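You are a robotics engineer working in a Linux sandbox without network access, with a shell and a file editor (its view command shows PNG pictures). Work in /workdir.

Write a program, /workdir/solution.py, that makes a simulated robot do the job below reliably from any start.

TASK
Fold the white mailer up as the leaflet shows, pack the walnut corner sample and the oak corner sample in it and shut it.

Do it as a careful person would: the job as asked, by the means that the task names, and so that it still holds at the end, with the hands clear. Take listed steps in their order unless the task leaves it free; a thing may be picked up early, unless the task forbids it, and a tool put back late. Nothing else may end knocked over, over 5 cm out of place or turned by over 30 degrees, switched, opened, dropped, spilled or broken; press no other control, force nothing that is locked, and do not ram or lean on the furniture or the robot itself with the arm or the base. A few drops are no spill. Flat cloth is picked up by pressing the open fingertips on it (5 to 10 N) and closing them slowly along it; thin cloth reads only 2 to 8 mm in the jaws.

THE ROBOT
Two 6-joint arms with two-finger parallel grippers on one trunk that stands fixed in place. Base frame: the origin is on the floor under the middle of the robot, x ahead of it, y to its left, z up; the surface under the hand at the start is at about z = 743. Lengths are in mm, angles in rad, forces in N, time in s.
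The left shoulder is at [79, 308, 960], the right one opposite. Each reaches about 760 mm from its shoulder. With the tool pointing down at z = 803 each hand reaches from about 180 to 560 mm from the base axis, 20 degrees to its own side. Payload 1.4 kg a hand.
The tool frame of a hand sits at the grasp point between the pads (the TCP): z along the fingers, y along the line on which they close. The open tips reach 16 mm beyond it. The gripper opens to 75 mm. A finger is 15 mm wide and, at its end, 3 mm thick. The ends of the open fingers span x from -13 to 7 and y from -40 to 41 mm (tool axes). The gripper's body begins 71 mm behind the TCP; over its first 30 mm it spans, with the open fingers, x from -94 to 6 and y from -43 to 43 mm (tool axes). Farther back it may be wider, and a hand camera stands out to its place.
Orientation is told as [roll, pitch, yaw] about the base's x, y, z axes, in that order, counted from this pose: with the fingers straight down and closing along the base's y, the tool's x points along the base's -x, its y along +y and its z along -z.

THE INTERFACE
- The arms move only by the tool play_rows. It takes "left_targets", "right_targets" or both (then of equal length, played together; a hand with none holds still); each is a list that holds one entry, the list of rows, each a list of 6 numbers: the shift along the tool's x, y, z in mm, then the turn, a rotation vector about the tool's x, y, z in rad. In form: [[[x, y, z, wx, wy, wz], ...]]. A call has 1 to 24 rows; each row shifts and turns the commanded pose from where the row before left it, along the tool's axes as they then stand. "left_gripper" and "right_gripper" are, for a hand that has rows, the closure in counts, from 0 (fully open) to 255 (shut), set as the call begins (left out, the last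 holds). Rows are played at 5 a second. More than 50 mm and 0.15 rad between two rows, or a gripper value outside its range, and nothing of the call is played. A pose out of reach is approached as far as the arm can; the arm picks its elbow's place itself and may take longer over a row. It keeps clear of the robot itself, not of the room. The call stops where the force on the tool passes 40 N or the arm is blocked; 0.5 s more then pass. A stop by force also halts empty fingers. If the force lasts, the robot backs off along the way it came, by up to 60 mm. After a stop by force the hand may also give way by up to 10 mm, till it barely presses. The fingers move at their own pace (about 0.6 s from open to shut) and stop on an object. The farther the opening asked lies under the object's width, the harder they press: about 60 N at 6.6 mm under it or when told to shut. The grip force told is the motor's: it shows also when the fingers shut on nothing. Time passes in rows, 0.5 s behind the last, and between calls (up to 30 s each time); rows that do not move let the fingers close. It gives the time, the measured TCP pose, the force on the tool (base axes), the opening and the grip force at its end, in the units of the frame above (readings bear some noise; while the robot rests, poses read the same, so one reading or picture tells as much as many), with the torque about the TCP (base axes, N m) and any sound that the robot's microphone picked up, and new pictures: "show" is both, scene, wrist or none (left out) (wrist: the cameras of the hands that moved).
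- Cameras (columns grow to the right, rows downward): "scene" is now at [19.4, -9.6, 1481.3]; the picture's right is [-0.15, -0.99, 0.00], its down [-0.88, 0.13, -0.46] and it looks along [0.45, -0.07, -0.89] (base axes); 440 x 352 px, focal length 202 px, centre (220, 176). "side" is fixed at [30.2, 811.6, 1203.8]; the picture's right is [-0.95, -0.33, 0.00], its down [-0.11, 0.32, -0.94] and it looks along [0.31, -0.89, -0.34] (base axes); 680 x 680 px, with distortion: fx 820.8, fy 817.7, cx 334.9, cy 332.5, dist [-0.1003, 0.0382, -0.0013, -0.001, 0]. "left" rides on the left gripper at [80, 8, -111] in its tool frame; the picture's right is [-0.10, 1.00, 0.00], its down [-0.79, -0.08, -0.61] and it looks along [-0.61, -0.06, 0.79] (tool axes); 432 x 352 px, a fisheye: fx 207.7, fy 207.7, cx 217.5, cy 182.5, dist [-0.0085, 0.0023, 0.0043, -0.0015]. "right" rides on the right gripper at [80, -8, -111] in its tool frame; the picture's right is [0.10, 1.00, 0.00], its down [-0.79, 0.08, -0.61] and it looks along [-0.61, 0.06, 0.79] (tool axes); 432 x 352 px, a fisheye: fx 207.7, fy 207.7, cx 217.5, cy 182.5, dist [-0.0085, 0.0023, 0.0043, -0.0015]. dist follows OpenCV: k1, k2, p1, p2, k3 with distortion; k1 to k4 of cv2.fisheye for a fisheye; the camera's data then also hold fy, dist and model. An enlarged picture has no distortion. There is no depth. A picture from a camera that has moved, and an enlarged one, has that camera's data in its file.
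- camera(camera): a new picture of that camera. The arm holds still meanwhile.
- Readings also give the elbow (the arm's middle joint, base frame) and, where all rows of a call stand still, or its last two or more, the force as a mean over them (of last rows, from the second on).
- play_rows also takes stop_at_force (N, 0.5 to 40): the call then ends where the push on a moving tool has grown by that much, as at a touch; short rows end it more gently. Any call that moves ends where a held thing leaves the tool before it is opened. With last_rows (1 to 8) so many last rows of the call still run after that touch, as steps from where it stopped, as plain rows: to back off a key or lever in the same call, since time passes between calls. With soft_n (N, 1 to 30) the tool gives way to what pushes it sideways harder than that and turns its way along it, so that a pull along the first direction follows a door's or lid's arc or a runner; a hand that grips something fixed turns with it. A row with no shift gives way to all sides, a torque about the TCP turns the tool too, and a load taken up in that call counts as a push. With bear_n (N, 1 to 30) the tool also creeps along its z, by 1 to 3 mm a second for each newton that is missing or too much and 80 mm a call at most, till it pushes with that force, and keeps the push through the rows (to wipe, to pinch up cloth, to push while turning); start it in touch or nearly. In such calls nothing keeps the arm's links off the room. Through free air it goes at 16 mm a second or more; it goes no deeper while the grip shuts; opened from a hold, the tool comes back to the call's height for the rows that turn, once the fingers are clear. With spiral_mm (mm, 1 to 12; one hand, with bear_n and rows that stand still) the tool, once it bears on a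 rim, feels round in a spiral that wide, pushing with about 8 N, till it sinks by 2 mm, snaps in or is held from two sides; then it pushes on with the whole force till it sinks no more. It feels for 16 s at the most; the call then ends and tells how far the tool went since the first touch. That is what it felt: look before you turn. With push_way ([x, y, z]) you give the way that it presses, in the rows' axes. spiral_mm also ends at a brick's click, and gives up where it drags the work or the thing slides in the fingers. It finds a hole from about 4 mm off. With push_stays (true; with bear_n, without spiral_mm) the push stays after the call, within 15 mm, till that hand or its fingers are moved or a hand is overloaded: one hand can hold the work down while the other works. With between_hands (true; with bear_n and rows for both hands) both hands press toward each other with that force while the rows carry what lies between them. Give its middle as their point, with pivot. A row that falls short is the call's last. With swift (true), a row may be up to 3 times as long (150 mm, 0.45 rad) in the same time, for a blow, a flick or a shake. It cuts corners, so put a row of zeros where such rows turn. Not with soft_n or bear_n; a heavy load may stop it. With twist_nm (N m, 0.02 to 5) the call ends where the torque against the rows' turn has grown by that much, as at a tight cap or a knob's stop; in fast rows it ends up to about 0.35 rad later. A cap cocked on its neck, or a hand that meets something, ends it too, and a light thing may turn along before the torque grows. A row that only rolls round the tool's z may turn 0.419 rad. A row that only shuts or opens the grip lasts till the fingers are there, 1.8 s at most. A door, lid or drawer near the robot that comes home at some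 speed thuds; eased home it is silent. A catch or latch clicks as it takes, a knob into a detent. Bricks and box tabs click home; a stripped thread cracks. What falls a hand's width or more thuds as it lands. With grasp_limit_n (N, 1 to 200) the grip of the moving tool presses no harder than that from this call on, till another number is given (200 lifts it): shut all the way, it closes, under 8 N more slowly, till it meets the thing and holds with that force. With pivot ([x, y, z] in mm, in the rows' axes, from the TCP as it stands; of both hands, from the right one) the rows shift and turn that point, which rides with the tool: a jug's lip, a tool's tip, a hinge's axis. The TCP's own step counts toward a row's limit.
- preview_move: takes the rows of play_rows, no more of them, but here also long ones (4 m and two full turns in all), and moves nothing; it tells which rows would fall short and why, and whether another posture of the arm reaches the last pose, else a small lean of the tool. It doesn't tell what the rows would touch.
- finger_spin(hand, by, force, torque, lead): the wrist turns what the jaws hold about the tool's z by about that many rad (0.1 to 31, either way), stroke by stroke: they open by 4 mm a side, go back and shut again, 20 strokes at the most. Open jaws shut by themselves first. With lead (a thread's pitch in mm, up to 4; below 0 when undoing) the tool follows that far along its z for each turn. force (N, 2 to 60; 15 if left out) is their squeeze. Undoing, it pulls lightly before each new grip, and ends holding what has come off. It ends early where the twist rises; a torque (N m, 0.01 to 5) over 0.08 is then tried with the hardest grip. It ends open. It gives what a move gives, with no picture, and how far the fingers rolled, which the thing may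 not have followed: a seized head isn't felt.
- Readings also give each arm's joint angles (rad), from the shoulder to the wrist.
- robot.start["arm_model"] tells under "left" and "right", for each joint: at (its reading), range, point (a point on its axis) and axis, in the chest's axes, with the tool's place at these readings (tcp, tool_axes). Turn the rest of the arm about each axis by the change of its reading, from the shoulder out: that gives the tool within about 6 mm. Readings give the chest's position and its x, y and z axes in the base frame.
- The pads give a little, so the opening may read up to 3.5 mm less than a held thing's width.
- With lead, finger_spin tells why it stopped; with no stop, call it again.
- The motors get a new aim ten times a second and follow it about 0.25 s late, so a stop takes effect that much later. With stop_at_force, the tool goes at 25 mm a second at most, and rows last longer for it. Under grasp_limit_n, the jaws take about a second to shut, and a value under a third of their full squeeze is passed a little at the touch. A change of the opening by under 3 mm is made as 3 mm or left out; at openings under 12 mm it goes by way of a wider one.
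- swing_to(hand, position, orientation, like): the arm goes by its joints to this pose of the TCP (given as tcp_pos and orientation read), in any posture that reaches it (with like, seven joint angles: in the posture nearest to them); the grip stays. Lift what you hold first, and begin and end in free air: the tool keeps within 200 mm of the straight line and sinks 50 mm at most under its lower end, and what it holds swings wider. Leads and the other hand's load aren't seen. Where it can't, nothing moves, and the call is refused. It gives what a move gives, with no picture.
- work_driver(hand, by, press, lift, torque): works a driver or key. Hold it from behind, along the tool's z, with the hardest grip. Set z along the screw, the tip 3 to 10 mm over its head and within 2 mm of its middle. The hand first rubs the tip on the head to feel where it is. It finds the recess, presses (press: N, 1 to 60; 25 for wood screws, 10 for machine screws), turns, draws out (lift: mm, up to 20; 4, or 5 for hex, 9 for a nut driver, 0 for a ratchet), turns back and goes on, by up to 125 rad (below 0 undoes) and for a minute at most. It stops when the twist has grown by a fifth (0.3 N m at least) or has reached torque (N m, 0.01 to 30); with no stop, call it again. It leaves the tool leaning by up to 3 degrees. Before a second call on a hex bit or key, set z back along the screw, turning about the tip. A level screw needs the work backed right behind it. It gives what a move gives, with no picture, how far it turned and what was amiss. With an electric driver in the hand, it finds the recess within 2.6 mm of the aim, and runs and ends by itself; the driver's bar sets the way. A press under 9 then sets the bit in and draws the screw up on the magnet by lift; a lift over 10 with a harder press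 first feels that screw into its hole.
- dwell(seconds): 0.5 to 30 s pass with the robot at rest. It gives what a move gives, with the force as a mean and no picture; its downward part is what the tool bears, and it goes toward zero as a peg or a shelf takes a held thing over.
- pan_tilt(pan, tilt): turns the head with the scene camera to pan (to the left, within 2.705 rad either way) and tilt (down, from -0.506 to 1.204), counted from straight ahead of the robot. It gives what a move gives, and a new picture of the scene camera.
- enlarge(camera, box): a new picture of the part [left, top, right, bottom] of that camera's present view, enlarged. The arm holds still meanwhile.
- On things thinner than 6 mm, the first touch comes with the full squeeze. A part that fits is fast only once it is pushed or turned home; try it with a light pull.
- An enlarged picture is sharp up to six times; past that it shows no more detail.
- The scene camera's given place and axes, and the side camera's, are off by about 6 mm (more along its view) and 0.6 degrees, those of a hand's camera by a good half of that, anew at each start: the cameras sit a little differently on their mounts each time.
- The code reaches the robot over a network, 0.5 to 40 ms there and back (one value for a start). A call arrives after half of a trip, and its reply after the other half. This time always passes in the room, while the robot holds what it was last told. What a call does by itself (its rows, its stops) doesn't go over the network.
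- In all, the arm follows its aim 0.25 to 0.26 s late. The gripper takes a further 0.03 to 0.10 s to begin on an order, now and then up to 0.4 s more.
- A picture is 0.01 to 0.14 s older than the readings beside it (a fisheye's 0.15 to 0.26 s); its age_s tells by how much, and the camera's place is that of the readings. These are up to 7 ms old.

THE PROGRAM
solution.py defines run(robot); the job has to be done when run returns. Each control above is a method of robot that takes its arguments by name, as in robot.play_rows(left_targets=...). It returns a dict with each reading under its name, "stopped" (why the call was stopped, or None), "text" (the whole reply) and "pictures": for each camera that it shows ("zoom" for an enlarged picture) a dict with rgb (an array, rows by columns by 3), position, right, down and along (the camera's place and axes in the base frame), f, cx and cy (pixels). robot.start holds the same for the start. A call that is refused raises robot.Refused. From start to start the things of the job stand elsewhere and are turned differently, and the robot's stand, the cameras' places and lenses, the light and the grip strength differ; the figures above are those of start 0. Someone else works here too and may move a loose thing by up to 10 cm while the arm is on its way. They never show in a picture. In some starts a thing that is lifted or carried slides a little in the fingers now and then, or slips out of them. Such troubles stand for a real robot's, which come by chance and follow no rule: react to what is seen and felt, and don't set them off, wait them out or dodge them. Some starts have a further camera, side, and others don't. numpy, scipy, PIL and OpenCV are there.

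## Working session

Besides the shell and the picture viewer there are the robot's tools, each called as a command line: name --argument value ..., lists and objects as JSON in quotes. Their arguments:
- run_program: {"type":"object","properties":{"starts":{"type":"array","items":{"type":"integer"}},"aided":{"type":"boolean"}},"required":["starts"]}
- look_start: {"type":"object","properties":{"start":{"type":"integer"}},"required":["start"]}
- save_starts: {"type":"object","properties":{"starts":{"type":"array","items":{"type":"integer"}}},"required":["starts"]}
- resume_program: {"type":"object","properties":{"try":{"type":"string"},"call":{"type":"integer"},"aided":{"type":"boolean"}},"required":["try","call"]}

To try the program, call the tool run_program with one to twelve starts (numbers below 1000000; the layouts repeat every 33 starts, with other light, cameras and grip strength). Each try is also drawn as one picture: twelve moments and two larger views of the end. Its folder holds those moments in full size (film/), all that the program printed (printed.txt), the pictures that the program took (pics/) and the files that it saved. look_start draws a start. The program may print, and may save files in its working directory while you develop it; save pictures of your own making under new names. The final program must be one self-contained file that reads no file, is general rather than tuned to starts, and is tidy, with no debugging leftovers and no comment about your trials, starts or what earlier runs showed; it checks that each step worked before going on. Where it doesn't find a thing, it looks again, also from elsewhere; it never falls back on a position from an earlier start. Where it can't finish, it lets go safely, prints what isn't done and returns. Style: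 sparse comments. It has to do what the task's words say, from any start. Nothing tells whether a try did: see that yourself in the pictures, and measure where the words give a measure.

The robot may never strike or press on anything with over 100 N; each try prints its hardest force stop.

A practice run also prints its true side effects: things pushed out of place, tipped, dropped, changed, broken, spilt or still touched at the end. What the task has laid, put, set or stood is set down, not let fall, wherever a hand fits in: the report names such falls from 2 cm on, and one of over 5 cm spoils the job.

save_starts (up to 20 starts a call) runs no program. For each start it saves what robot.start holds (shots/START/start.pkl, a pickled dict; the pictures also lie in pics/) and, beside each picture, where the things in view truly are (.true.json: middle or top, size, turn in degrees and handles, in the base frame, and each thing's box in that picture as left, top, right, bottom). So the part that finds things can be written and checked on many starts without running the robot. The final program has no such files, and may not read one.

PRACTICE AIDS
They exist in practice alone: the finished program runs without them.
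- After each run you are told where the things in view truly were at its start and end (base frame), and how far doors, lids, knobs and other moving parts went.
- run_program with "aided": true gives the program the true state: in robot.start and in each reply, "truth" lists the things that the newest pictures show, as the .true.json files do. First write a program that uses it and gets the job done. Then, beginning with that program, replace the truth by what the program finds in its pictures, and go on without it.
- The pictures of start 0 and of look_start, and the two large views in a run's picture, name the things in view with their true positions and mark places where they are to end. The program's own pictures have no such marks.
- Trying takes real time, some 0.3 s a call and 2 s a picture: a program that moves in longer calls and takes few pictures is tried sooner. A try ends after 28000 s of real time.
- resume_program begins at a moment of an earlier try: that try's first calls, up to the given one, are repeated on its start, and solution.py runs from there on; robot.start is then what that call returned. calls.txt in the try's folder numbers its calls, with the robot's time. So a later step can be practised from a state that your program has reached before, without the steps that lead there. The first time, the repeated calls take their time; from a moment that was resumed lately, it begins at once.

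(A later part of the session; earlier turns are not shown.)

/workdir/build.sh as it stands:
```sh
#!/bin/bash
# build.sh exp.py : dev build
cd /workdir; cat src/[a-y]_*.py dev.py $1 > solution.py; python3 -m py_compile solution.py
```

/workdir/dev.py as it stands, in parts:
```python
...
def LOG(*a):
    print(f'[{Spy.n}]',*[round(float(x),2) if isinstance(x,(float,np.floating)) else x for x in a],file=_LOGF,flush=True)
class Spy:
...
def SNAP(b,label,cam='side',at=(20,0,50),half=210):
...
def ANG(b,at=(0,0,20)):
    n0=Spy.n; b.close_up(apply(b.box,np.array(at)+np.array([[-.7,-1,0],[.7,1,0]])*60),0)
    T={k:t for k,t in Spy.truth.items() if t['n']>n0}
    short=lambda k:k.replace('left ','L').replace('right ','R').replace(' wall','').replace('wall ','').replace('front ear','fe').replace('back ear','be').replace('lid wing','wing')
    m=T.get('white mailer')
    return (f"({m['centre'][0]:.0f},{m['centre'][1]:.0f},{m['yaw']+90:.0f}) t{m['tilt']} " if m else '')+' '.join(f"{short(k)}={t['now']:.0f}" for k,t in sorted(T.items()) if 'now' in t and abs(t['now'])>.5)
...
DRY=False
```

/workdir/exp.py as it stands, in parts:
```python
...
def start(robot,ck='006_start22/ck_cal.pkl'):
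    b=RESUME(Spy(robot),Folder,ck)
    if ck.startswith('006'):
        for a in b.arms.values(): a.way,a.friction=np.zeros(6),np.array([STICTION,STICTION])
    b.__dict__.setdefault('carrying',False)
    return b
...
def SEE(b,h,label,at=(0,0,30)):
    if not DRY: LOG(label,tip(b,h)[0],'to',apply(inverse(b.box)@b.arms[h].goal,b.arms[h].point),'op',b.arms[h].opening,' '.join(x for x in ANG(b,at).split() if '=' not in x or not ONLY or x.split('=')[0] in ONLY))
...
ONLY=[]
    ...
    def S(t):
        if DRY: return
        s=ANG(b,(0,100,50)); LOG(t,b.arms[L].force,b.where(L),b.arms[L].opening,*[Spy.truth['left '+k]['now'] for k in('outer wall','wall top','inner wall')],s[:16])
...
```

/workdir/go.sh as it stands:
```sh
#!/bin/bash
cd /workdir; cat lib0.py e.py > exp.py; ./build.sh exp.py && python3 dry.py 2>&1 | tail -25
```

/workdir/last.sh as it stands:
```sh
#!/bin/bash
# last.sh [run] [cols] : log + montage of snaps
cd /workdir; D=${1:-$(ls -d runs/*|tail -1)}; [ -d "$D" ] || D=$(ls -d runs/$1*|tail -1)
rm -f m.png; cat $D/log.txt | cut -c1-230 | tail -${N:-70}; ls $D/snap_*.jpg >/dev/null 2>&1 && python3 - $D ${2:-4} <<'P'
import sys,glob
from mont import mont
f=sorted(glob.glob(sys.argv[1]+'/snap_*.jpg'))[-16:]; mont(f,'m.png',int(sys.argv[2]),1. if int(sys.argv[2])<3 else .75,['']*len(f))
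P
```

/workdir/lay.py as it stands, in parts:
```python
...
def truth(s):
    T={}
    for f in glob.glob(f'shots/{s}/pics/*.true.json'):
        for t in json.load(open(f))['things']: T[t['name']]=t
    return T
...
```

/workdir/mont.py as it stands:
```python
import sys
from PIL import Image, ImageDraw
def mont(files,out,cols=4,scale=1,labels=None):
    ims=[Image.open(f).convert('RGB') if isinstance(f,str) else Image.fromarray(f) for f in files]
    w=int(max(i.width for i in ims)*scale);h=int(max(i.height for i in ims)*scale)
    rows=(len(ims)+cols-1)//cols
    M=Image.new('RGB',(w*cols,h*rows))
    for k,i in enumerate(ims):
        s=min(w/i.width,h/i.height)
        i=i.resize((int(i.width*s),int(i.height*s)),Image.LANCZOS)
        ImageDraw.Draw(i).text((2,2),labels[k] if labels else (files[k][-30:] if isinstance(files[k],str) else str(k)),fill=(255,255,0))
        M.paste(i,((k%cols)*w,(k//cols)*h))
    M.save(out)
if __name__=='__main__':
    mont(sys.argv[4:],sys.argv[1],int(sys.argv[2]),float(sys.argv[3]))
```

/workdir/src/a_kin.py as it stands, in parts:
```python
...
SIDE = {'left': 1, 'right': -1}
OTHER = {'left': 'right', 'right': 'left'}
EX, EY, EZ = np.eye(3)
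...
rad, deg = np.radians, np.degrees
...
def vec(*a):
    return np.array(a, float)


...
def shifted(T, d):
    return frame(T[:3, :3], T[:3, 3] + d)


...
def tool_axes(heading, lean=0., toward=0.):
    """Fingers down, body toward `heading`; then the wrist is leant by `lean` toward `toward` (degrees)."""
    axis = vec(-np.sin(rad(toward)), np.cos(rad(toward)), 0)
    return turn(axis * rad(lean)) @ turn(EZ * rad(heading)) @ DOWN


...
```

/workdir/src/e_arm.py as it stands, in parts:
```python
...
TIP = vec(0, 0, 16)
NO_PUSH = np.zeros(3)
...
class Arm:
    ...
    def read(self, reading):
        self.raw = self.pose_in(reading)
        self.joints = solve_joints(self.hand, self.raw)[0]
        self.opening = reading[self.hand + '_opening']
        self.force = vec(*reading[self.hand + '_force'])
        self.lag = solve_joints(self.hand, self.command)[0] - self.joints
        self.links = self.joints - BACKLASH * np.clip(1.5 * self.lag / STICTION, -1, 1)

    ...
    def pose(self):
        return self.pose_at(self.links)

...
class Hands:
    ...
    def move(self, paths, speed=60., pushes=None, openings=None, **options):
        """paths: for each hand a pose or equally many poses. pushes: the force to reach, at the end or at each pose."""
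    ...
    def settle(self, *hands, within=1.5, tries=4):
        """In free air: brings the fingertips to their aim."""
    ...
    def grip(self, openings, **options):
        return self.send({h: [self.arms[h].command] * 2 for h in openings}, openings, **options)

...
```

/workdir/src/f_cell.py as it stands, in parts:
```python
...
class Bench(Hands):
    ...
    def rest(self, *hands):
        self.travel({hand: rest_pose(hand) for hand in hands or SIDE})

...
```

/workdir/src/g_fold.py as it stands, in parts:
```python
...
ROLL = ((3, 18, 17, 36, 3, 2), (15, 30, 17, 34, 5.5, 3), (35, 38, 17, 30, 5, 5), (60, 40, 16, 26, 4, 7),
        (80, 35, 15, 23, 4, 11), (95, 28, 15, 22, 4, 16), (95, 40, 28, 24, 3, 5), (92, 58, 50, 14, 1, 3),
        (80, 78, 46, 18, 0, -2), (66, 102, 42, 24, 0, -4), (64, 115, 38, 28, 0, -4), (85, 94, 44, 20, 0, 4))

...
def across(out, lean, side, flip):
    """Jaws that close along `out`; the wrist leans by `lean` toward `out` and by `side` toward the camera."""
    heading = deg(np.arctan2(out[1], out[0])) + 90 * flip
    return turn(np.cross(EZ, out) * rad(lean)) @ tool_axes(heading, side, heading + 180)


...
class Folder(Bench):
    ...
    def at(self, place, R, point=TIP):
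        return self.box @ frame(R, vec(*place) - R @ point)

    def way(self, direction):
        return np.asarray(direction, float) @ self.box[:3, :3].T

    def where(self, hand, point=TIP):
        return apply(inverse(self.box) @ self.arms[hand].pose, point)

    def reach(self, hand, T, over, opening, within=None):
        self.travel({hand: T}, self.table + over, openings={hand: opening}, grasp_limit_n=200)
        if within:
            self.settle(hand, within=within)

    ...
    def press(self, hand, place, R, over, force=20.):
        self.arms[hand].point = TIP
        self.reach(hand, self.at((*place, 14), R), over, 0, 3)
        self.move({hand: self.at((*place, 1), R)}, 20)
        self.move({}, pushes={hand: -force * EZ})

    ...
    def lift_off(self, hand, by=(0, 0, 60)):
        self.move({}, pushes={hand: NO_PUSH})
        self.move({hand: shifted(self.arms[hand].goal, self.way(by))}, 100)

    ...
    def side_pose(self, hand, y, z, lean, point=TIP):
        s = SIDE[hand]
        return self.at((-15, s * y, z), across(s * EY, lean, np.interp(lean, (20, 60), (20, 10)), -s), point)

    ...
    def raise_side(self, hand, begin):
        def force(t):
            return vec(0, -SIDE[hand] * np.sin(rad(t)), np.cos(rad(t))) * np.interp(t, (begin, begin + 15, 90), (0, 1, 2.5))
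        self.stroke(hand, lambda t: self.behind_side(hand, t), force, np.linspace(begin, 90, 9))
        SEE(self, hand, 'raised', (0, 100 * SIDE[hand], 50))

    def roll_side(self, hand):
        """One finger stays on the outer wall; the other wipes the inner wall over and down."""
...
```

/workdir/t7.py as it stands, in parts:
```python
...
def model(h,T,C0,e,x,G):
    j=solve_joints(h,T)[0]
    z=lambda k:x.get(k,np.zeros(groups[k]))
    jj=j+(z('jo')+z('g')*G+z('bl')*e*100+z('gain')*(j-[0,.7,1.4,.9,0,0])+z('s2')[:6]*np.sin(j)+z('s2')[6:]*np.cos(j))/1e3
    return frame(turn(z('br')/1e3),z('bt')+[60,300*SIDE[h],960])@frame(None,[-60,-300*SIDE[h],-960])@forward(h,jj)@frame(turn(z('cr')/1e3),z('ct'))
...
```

View /workdir/m.png

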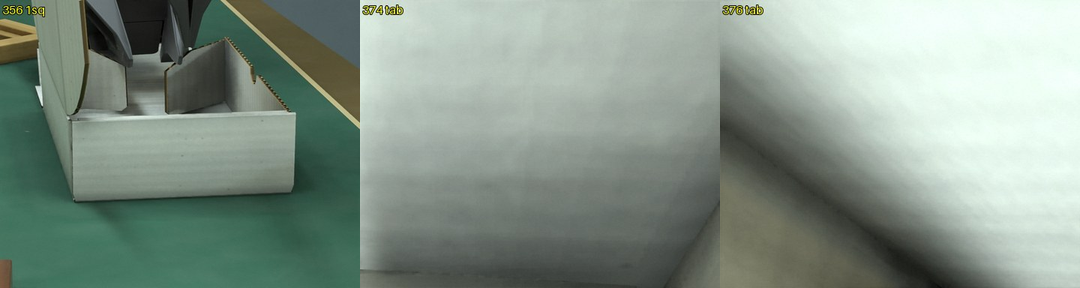

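```bash
cd /workdir
python3 - <<'P'
s=open('src/g_fold.py').read()
s=s.replace(""", (95, 40, 28, 24, 3, 5), (92, 58, 50, 14, 1, 3),
        (80, 78, 46, 18, 0, -2), (66, 102, 42, 24, 0, -4), (64, 115, 38, 28, 0, -4), (85, 94, 44, 20, 0, 4))""",""", (95, 40, 28, 24, 3, 5), (92, 58, 50, 14, 1, 3))""")
s=s.rstrip()+'''

    def squeeze_side(self, hand):
        """The tabs scrape over the base up to their slots."""
        out = self.way((0, SIDE[hand], 0))
        self.move({hand: self.side_pose(hand, 97, 13, -8)}, 20, {hand: 2 * out}, {hand: 34})
        self.move({hand: self.side_pose(hand, 103, 14, -4)}, 20, {hand: 3 * out}, {hand: 0}, grasp_limit_n=200)
        self.move({hand: self.side_pose(hand, 105, 14, 0)}, 20, {hand: NO_PUSH})
        SEE(self, hand, 'squeezed', (0, 100 * SIDE[hand], 50))
        closed = self.arms[hand].opening < 13
        self.grip({hand: 34})
        return closed

    def seat_tabs(self, hand):
        """The inner finger alone pushes the tabs over the slots' lips; a press from above clicks them home."""
        s, other = SIDE[hand], OTHER[hand]
        self.move({hand: self.side_pose(hand, 114, 20, -8)}, 30, {other: -28 * EZ})
        for out, down in ((12, 8), (20, 15), (12, 15), (5, 8)):
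            self.move({}, pushes={hand: self.way((0, s * out, -down)), other: self.way((0, -0.2 * s * out, -28))})
            SEE(self, hand, out, (0, 100 * s, 50))
        self.move({hand: self.side_pose(hand, 105, 20, -8)}, 30, {hand: NO_PUSH, other: -20 * EZ})
        self.lift_off(hand)
        self.heard = ''
        self.press(hand, (0, 97 * s, 65), tool_axes(-90 * s, 10, 90 * s), 70, 24)
        for force in (30, 35):
            if self.heard.count('click') < 2:
                self.move({}, pushes={hand: -force * EZ})
        SEE(self, hand, self.heard, (0, 100 * s, 50))
        return self.heard.count('click') >= 2


'''
s=s.replace("""        self.reach(hand, self.at((*place, 14), R), over, 0, 3)
        self.move({hand: self.at((*place, 1), R)}, 20)""","""        T = self.at((*place, 0)[:3], R)
        self.reach(hand, shifted(T, 14 * EZ), over, 0, 2)
        self.move({hand: shifted(T, EZ)}, 20)""")
open('src/g_fold.py','w').write(s)
P
cat > e.py <<'E'
def run(robot):
    b=start(robot,'063_start22/ck_281.pkl')
    LOG(b.squeeze_side(L), b.seat_tabs(L))
    b.grip({R:45}); b.move({},pushes={R:-5*EZ}); b.grip({R:60}); b.lift_off(R,(-10,-40,50)); b.lift_off(L,(0,0,30)); b.look()
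    b.press(L,(-15,55),across(EY,12,20,-1),100,24)
    ONLY.extend('front back Router Rtop Rinner Rfe Rbe'.split())
    b.arms[R].point=TIP; b.reach(R,b.side_pose(R,255,5,62),90,0,2); b.look()
    b.raise_side(R,0); SNAP(b,'1raised','scene')
    b.roll_side(R); SNAP(b,'1rolled','scene')
    LOG(b.squeeze_side(R))
    LOG(b.seat_tabs(R))
    b.lift_off(R); b.lift_off(L,(0,0,90)); b.rest(); b.look(); SNAP(b,'done','scene')
E
./go.sh
```

```text
TIGHT ['run:1132', 'reach:747', 'travel:613'] right joint 94 slab 143 board 8 gap 151 [-14.  57.  93.  48.  61. -23.] [ -15. -255.    5.]
TIGHT ['run:1135', 'squeeze_side:945'] right joint 202 slab 85 board 86 gap 23 [ 39.  34. 106.  25. -17.  32.] [-15. -97.  13.]
TIGHT ['run:1135', 'squeeze_side:946'] right joint 202 slab 85 board 86 gap 23 [ 39.  34. 106.  25. -17.  32.] [-15. -97.  13.]
dry ok
```

resume_program --try "063_start22" --call 281 --aided true

```text
start 22: the program crashed; ended at 514 s after 78 calls; force stops 0; side effects: sample mailer is still touched; picture: runs/078_start22/film.png
truly, at the start (base frame, mm): white mailer middle [394.0, 32.0, 758.0], turned -81.0 degrees; walnut corner sample middle [514.0, 326.0, 766.0], turned -88.0 degrees; white mailer inside top [398.0, 32.0, 759.0], turned -81.0 degrees; oak corner sample middle [520.0, -260.0, 766.0], turned -50.0 degrees; white mailer left front ear middle [277.0, 150.0, 758.0], turned to -0.0 degrees (shut 90.0, open 0.0); white mailer left outer wall middle [372.0, 170.0, 758.0], turned to 0.0 degrees (shut 90.0, open 0.0); white mailer left wall top middle [366.0, 204.0, 758.0], turned to -0.0 degrees (shut 90.0, open 0.0); white mailer left inner wall middle [361.0, 238.0, 758.0], turned to -0.0 degrees (shut 90.0, open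 0.0); white mailer front wall middle [297.0, 16.0, 758.0], turned to 0.0 degrees (shut 90.0, open 0.0); white mailer left back ear middle [468.0, 180.0, 758.0], turned to 0.0 degrees (shut 90.0, open 0.0); white mailer back wall middle [491.0, 47.0, 758.0], turned to 0.0 degrees (shut 90.0, open 0.0); white mailer right front ear middle [320.0, -117.0, 758.0], turned to -0.0 degrees (shut 90.0, open 0.0); white mailer left lid wing middle [568.0, 182.0, 758.0], turned to 0.0 degrees (shut 90.0, open 0.0); white mailer right outer wall middle [416.0, -106.0, 758.0], turned to 0.0 degrees (shut 90.0, open 0.0); white mailer lid middle [586.0, 63.0, 758.0], turned to -0.0 degrees (shut 90.0, open 0.0); packing work board middle [523.0, -49.0, 752.0], turned -81.0 degrees
truly, at the end (base frame, mm): white mailer middle [393.0, 24.0, 758.0], turned -83.0 degrees; walnut corner sample middle [514.0, 326.0, 766.0], turned -88.0 degrees; white mailer inside top [397.0, 25.0, 759.0], turned -83.0 degrees; oak corner sample middle [524.0, -250.0, 766.0], turned -51.0 degrees; white mailer right front ear middle [366.0, -83.0, 791.0], turned to 93.7 degrees (shut 90.0, open 0.0); white mailer right inner wall middle [410.0, -111.0, 763.0], turned to 52.6 degrees (shut 90.0, open 0.0); white mailer right outer wall middle [411.0, -115.0, 758.0], turned to 0.7 degrees (shut 90.0, open 0.0); white mailer left inner wall middle [380.0, 124.0, 792.0], turned to 107.1 degrees (shut 90.0, open 0.0); white mailer left front ear middle [339.0, 123.0, 791.0], turned to 89.8 degrees (shut 90.0, open 0.0); white mailer left outer wall middle [379.0, 132.0, 790.0], turned to 89.7 degrees (shut 90.0, open 0.0); white mailer right back ear middle [445.0, -73.0, 791.0], turned to 93.7 degrees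 (shut 90.0, open 0.0); white mailer left wall top middle [379.0, 129.0, 822.0], turned to 69.6 degrees (shut 90.0, open 0.0); white mailer right wall top middle [414.0, -143.0, 761.0], turned to 129.2 degrees (shut 90.0, open 0.0); white mailer front wall middle [323.0, 15.0, 789.0], turned to 83.4 degrees (shut 90.0, open 0.0); white mailer left back ear middle [418.0, 133.0, 791.0], turned to 89.6 degrees (shut 90.0, open 0.0); white mailer back wall middle [462.0, 33.0, 789.0], turned to 84.5 degrees (shut 90.0, open 0.0)
truly, parts that move: white mailer left front ear turns from 90 (shut) to 0 (open) degrees: -0 at the start, -0 to 90 on the way, 89.8 at the end; white mailer left outer wall turns from 90 (shut) to 0 (open) degrees: 0 at the start, 0 to 90.4 on the way, 89.7 at the end; white mailer left wall top turns from 90 (shut) to 0 (open) degrees: -0 at the start, -0 to 98 on the way, 69.6 at the end; white mailer left inner wall turns from 90 (shut) to 0 (open) degrees: -0 at the start, -0 to 114.4 on the way, 107.1 at the end; white mailer front wall turns from 90 (shut) to 0 (open) degrees: 0 at the start, 0 to 92 on the way, 83.4 at the end; white mailer left back ear turns from 90 (shut) to 0 (open) degrees: 0 at the start, 0 to 90 on the way, 89.6 at the end; white mailer back wall turns from 90 (shut) to 0 (open) degrees: 0 at the start, 0 to 87.7 on the way, 84.5 at the end; white mailer right front ear turns from 90 (shut) to 0 (open) degrees: -0 at the start, -0 to 140.5 on the way, 93.7 at the end
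Traceback (most recent call last):
  File "solution.py", line 1136, in run
    LOG(b.seat_tabs(R))
        ~~~~~~~~~~~^^^
  File "solution.py", line 956, in seat_tabs
    self.move({hand: self.side_pose(hand, 114, 20, -8)}, 30, {other: -28 * EZ})
    ~~~~~~~~~^^^^^^^^^^^^^^^^^^^^^^^^^^^^^^^^^^^^^^^^^^^^^^^^^^^^^^^^^^^^^^^^^^
  File "solution.py", line 579, in move
    return self.send(poses, openings, **options)
           ~~~~~~~~~^^^^^^^^^^^^^^^^^^^^^^^^^^^^
  File "solution.py", line 549, in send
    raise Trouble('a move was cut short')
<run_path>.Trouble: a move was cut short
```

```bash
cd /workdir && N=34 ./last.sh "" 3 | cut -c1-170
```

```text
[285] squeezed [-15.3 105.4  15.5] to [-15. 105.  14.] op 8.4 (393,24,8) t0 back=87 front=91 Lbe=90 Lfe=90 Linner=114 Louter=90 Ltop=66 lid=-1 Rbe=115 Rfe=127
[289] 12 [-19.5 118.3  16.7] to [-15. 114.  20.] op 35.0 (393,24,8) t0 back=88 front=91 Lbe=90 Lfe=90 Linner=106 Louter=90 Ltop=70 lid=-1 Rbe=115 Rfe=127
[291] 20 [-23.  122.6  14.4] to [-15. 114.  20.] op 35.7 (393,24,8) t0 back=88 front=91 Lbe=90 Lfe=90 Linner=106 Louter=90 Ltop=70 lid=-1 Rbe=115 Rfe=127
[293] 12 [-22.9 121.4   9.9] to [-15. 114.  20.] op 35.3 (393,24,8) t0 back=88 front=91 Lbe=90 Lfe=90 Linner=108 Louter=90 Ltop=70 lid=-1 Rbe=115 Rfe=127
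[295] 5 [-20.  118.   10.8] to [-15. 114.  20.] op 35.0 (393,24,8) t0 back=88 front=91 Lbe=90 Lfe=90 Linner=108 Louter=90 Ltop=70 lid=-1 Rbe=115 Rfe=127
[309]  [-4.8 97.4 55.8] to [-0. 97. 66.] op 0.0 (393,24,8) t0 back=88 front=91 Lbe=90 Lfe=90 Linner=108 Lwing=10 Louter=90 Ltop=70 lid=-3 Rbe=115 Rfe=128
[309] True False
[318] look  (393,24,8) t0 Lbe=90 Lfe=90 Linner=108 Lwing=10 Louter=90 Ltop=70 lid=-1 Rbe=70 Rfe=78 Rtop=1
[331] look  (393,24,8) t0 back=84 front=84 Lbe=90 Lfe=90 Linner=108 Lwing=10 Louter=90 Ltop=70 lid=-1 Rinner=15 Rtop=1
[333] raised [ -20.4 -113.2   63.6] to [ -15.  -111.2   58. ] op 0.0 (393,24,8) t0 back=83 front=84 Rbe=91 Rfe=90 Rinner=32 Router=34 Rtop=90
[334] SNAP 1raised
[338] [3, 18, 17, 36] 51 0.2 [ -22.8 -107.2   54.4] to [ -15.  -106.4   61.1] op 50.5 (393,24,8) t0 back=85 front=84 Rbe=102 Rfe=101 Rinner=33 Router=11 Rtop=126
[340] [15, 30, 17, 34] 51 0.1 [-16.7 -95.   55.8] to [ -15.  -102.6   58.4] op 50.5 (393,24,8) t0 back=85 front=84 Rbe=99 Rfe=99 Rinner=31 Router=9 Rtop=127
[342] [35, 38, 17, 30] 50 0.1 [-17.2 -91.4  45.8] to [-15.  -99.1  52.5] op 50.5 (393,24,8) t0 back=85 front=84 Rbe=99 Rfe=98 Rinner=31 Router=4 Rtop=134
[344] [60, 40, 16, 26] 46 0.1 [-16.  -91.7  37. ] to [-15.  -98.   45.6] op 46.0 (393,24,7) t0 back=85 front=84 Rbe=98 Rfe=98 Rinner=32 Rtop=137
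[346] [80, 35, 15, 23] 43 0.0 [-17.3 -91.   26.1] to [-15.  -98.5  41.2] op 42.9 (393,24,7) t0 back=85 front=84 Rbe=102 Rfe=102 Rinner=36 Rtop=141
[348] [95, 28, 15, 22] 40 5.6 [-16.2 -92.2  26.1] to [-15.  -98.9  38.9] op 40.3 (393,24,7) t0 back=85 front=85 Rbe=102 Rfe=101 Rinner=37 Rtop=140
[350] [95, 40, 28, 24] 35 1.2 [-28.8 -92.9  20.4] to [-15.  -95.2  33.9] op 36.1 (393,24,7) t0 back=85 front=85 Rbe=102 Rfe=102 Rinner=38 Router=2 Rtop=139
[352] [92, 58, 50, 14] 35 0.1 [-29.6 -90.1   8.2] to [-15.  -92.5  17.2] op 36.1 (393,24,7) t0 back=85 front=85 Rbe=105 Rfe=105 Rinner=37 Router=1 Rtop=143
[353] SNAP 1rolled
[357] squeezed [ -18.2 -105.2    5.5] to [ -15. -105.   14.] op 2.3 (393,24,7) t0 back=84 front=83 Rbe=91 Rfe=90 Rinner=56 Rtop=126
[358] True
[359] TEXT left hand out of reach, approached as far as the arm can: row 1 (row 1: the arm would meet the robot's body; short by 4.0 mm and 0.017 rad)
```

View /workdir/m.png

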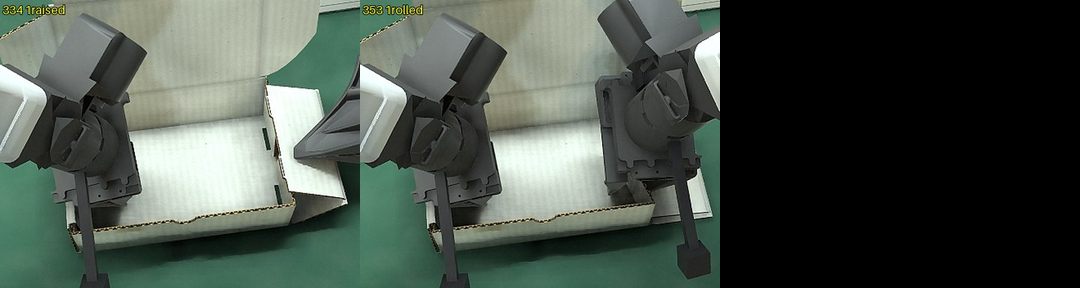

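```bash
cd /workdir
cat >> lib0.py <<'E'
def SIDES(b,h,t):
    if DRY: return
    s=ANG(b,(0,100*SIDE[h],50)); Z=b.box[:3,:3].T@b.arms[h].pose[:3,2]
    LOG(t,b.arms[h].force.round(),b.where(h),'lean %.0f'%deg(np.arctan2(-SIDE[h]*Z[1],-Z[2])),b.arms[h].opening,*[Spy.truth.get(h+' '+k,{}).get('now') for k in('outer wall','wall top','inner wall')],s[:14])
E
cat > e.py <<'E'
def run(robot):
    b=start(robot,'063_start22/ck_281.pkl'); S=lambda t:SIDES(b,L,t); out=b.way(EY)
    b.move({L: b.side_pose(L, 97, 13, -8)}, 20, {L: 2 * out}, {L: 34})
    b.move({L: b.side_pose(L, 103, 14, -4)}, 20, {L: 3 * out}, {L: 0}, grasp_limit_n=200); S('sq')
    for lean in (-8,-14):
        b.move({L: b.side_pose(L, 105, 50, lean, vec(-13,0,-18))}, 20, {L: -12*EZ}); S(lean)
    b.move({L: b.side_pose(L, 105, 50, -8, vec(-13,0,-18))}, 20, {L: NO_PUSH}); S('nopush')
    b.grip({L:30}); S('open'); SNAP(b,'1','side',(0,100,40),110)
    P=vec(-4,0,5)
    b.move({L: b.side_pose(L, 105, 51, -8,P)}, 40); b.settle(L); S('up')
    r=b.grip({L:6}); S(r['left_grasp_force'])
    for lean,op in ((2,6),(-8,6),(-15,9),(-22,12),(-28,12)):
        r=b.move({L: b.side_pose(L, 105, 51, lean,P)}, 20, {L: -10*EZ},{L:op}); S((lean,r['left_grasp_force']))
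    b.move({},pushes={L:NO_PUSH}); b.grip({L:35}); S('open');  SNAP(b,'1','side',(0,100,40),110)
E
./go.sh
```

```text
TIGHT ['run:1142'] left joint 149 slab 62 board 99 gap 26 [-41.  33. 102.  45.  31. -45.] [-15. 109.  40.]
TIGHT ['run:1143'] left joint 124 slab 63 board 93 gap 26 [-43.  38.  96.  52.  35. -47.] [-15. 110.  41.]
dry ok
```

resume_program --try "063_start22" --call 281 --aided true

```text
start 22: the program ran to its end; ended at 461 s after 33 calls; force stops 0; side effects: sample mailer right front ear is still touched; sample mailer right back ear is still touched; picture: runs/079_start22/film.png
truly, at the start (base frame, mm): white mailer middle [394.0, 32.0, 758.0], turned -81.0 degrees; walnut corner sample middle [514.0, 326.0, 766.0], turned -88.0 degrees; white mailer inside top [398.0, 32.0, 759.0], turned -81.0 degrees; oak corner sample middle [520.0, -260.0, 766.0], turned -50.0 degrees; white mailer left front ear middle [277.0, 150.0, 758.0], turned to -0.0 degrees (shut 90.0, open 0.0); white mailer left outer wall middle [372.0, 170.0, 758.0], turned to 0.0 degrees (shut 90.0, open 0.0); white mailer left wall top middle [366.0, 204.0, 758.0], turned to -0.0 degrees (shut 90.0, open 0.0); white mailer left inner wall middle [361.0, 238.0, 758.0], turned to -0.0 degrees (shut 90.0, open 0.0); white mailer front wall middle [297.0, 16.0, 758.0], turned to 0.0 degrees (shut 90.0, open 0.0); white mailer left back ear middle [468.0, 180.0, 758.0], turned to 0.0 degrees (shut 90.0, open 0.0); white mailer back wall middle [491.0, 47.0, 758.0], turned to 0.0 degrees (shut 90.0, open 0.0); white mailer right front ear middle [320.0, -117.0, 758.0], turned to -0.0 degrees (shut 90.0, open 0.0); white mailer left lid wing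 middle [568.0, 182.0, 758.0], turned to 0.0 degrees (shut 90.0, open 0.0); white mailer right outer wall middle [416.0, -106.0, 758.0], turned to 0.0 degrees (shut 90.0, open 0.0); white mailer lid middle [586.0, 63.0, 758.0], turned to -0.0 degrees (shut 90.0, open 0.0); packing work board middle [523.0, -49.0, 752.0], turned -81.0 degrees
truly, at the end (base frame, mm): white mailer middle [393.0, 24.0, 758.0], turned -82.0 degrees; walnut corner sample middle [514.0, 326.0, 766.0], turned -88.0 degrees; white mailer inside top [397.0, 24.0, 759.0], turned -82.0 degrees; oak corner sample middle [520.0, -260.0, 766.0], turned -50.0 degrees; white mailer left wall top middle [379.0, 127.0, 822.0], turned to 77.0 degrees (shut 90.0, open 0.0); white mailer left front ear middle [344.0, 123.0, 787.0], turned to 89.9 degrees (shut 90.0, open 0.0); white mailer left inner wall middle [380.0, 124.0, 791.0], turned to 102.2 degrees (shut 90.0, open 0.0); white mailer left outer wall middle [379.0, 131.0, 790.0], turned to 90.3 degrees (shut 90.0, open 0.0); white mailer right front ear middle [362.0, -67.0, 788.0], turned to 128.4 degrees (shut 90.0, open 0.0); white mailer left back ear middle [417.0, 133.0, 789.0], turned to 89.9 degrees (shut 90.0, open 0.0); white mailer right back ear middle [445.0, -62.0, 789.0], turned to 115.4 degrees (shut 90.0, open 0.0); white mailer front wall middle [328.0, 15.0, 789.0], turned to 91.3 degrees (shut 90.0, open 0.0); white mailer back wall middle [460.0, 33.0, 790.0], turned to 87.9 degrees (shut 90.0, open 0.0); white mailer right outer wall middle [411.0, -115.0, 758.0], turned to 0.8 degrees (shut 90.0, open 0.0); white mailer lid middle [465.0, 33.0, 886.0], turned to -1.2 degrees (shut 90.0, open 0.0); white mailer right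 lid wing middle [481.0, -86.0, 887.0], turned to 0.0 degrees (shut 90.0, open 0.0)
truly, parts that move: white mailer left front ear turns from 90 (shut) to 0 (open) degrees: -0 at the start, -0 to 90 on the way, 89.9 at the end; white mailer left outer wall turns from 90 (shut) to 0 (open) degrees: 0 at the start, 0 to 90.5 on the way, 90.3 at the end; white mailer left wall top turns from 90 (shut) to 0 (open) degrees: -0 at the start, -0 to 98 on the way, 77 at the end; white mailer left inner wall turns from 90 (shut) to 0 (open) degrees: -0 at the start, -0 to 112.2 on the way, 102.2 at the end; white mailer front wall turns from 90 (shut) to 0 (open) degrees: 0 at the start, 0 to 91.4 on the way, 91.3 at the end; white mailer left back ear turns from 90 (shut) to 0 (open) degrees: 0 at the start, 0 to 90 on the way, 89.9 at the end; white mailer back wall turns from 90 (shut) to 0 (open) degrees: 0 at the start, 0 to 87.9 on the way, 87.9 at the end; white mailer right front ear turns from 90 (shut) to 0 (open) degrees: -0 at the start, -0 to 128.4 on the way, 128.4 at the end
```

```bash
cd /workdir && N=34 ./last.sh "" 3 | cut -c1-170
```

```text
[284] sq [ 3. -4. -0.] [-15.2 106.   15.8] lean -4 9.1 90.4 68.7 111.4 (393,24,7) t0 
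[286] -8 [-7. 12. 14.] [-17.6 106.2  13.7] lean -5 9.5 90.4 69.9 110.1 (393,24,7) t0 
[288] -14 [-8. 15. 14.] [-17.4 107.2  13.4] lean -9 13.3 90.5 76.8 103.5 (393,24,7) t0 
[290] nopush [ 4. -0.  0.] [-15.8 104.9  18.8] lean -5 9.1 90.4 73.9 106.3 (393,24,8) t1 
[292] open [ 5. -2. -0.] [-15.3 104.   18.8] lean -5 30.0 89.7 75.2 104.0 (393,24,8) t0 
[293] SNAP 1
[298] up [-5.  3.  1.] [-15.5 106.9  40.6] lean -6 30.0 89.7 76.2 102.9 (393,24,8) t0 
[300] 27.6 [-5.  3.  1.] [-15.4 106.5  40.4] lean -6 10.3 90.4 74.9 105.3 (393,24,8) t0 
[302] (2, 21.0) [ 3. -5.  7.] [-16.7 104.   40.6] lean 3 9.1 90.0 67.6 112.2 (393,24,8) t0 
[304] (-8, 27.5) [-3.  8. 13.] [-17.7 105.4  39.1] lean -6 10.3 90.2 69.1 110.9 (393,24,8) t0 
[306] (-15, 23.2) [-2.  7. 11.] [-17.2 106.   38.7] lean -13 12.9 90.4 74.2 106.0 (393,24,8) t0 
[308] (-22, 26.4) [-4.  8. 10.] [-16.4 107.2  38. ] lean -20 16.3 90.4 75.7 104.6 (393,24,8) t0 
[310] (-28, 39.1) [-5. 11. 11.] [-16.5 107.8  37.6] lean -26 18.6 90.4 76.7 103.6 (393,24,8) t0 
[313] open [-1.  4.  1.] [-15.1 108.   41.2] lean -27 35.0 90.3 77.0 102.2 (393,24,8) t0 
[314] SNAP 1
```

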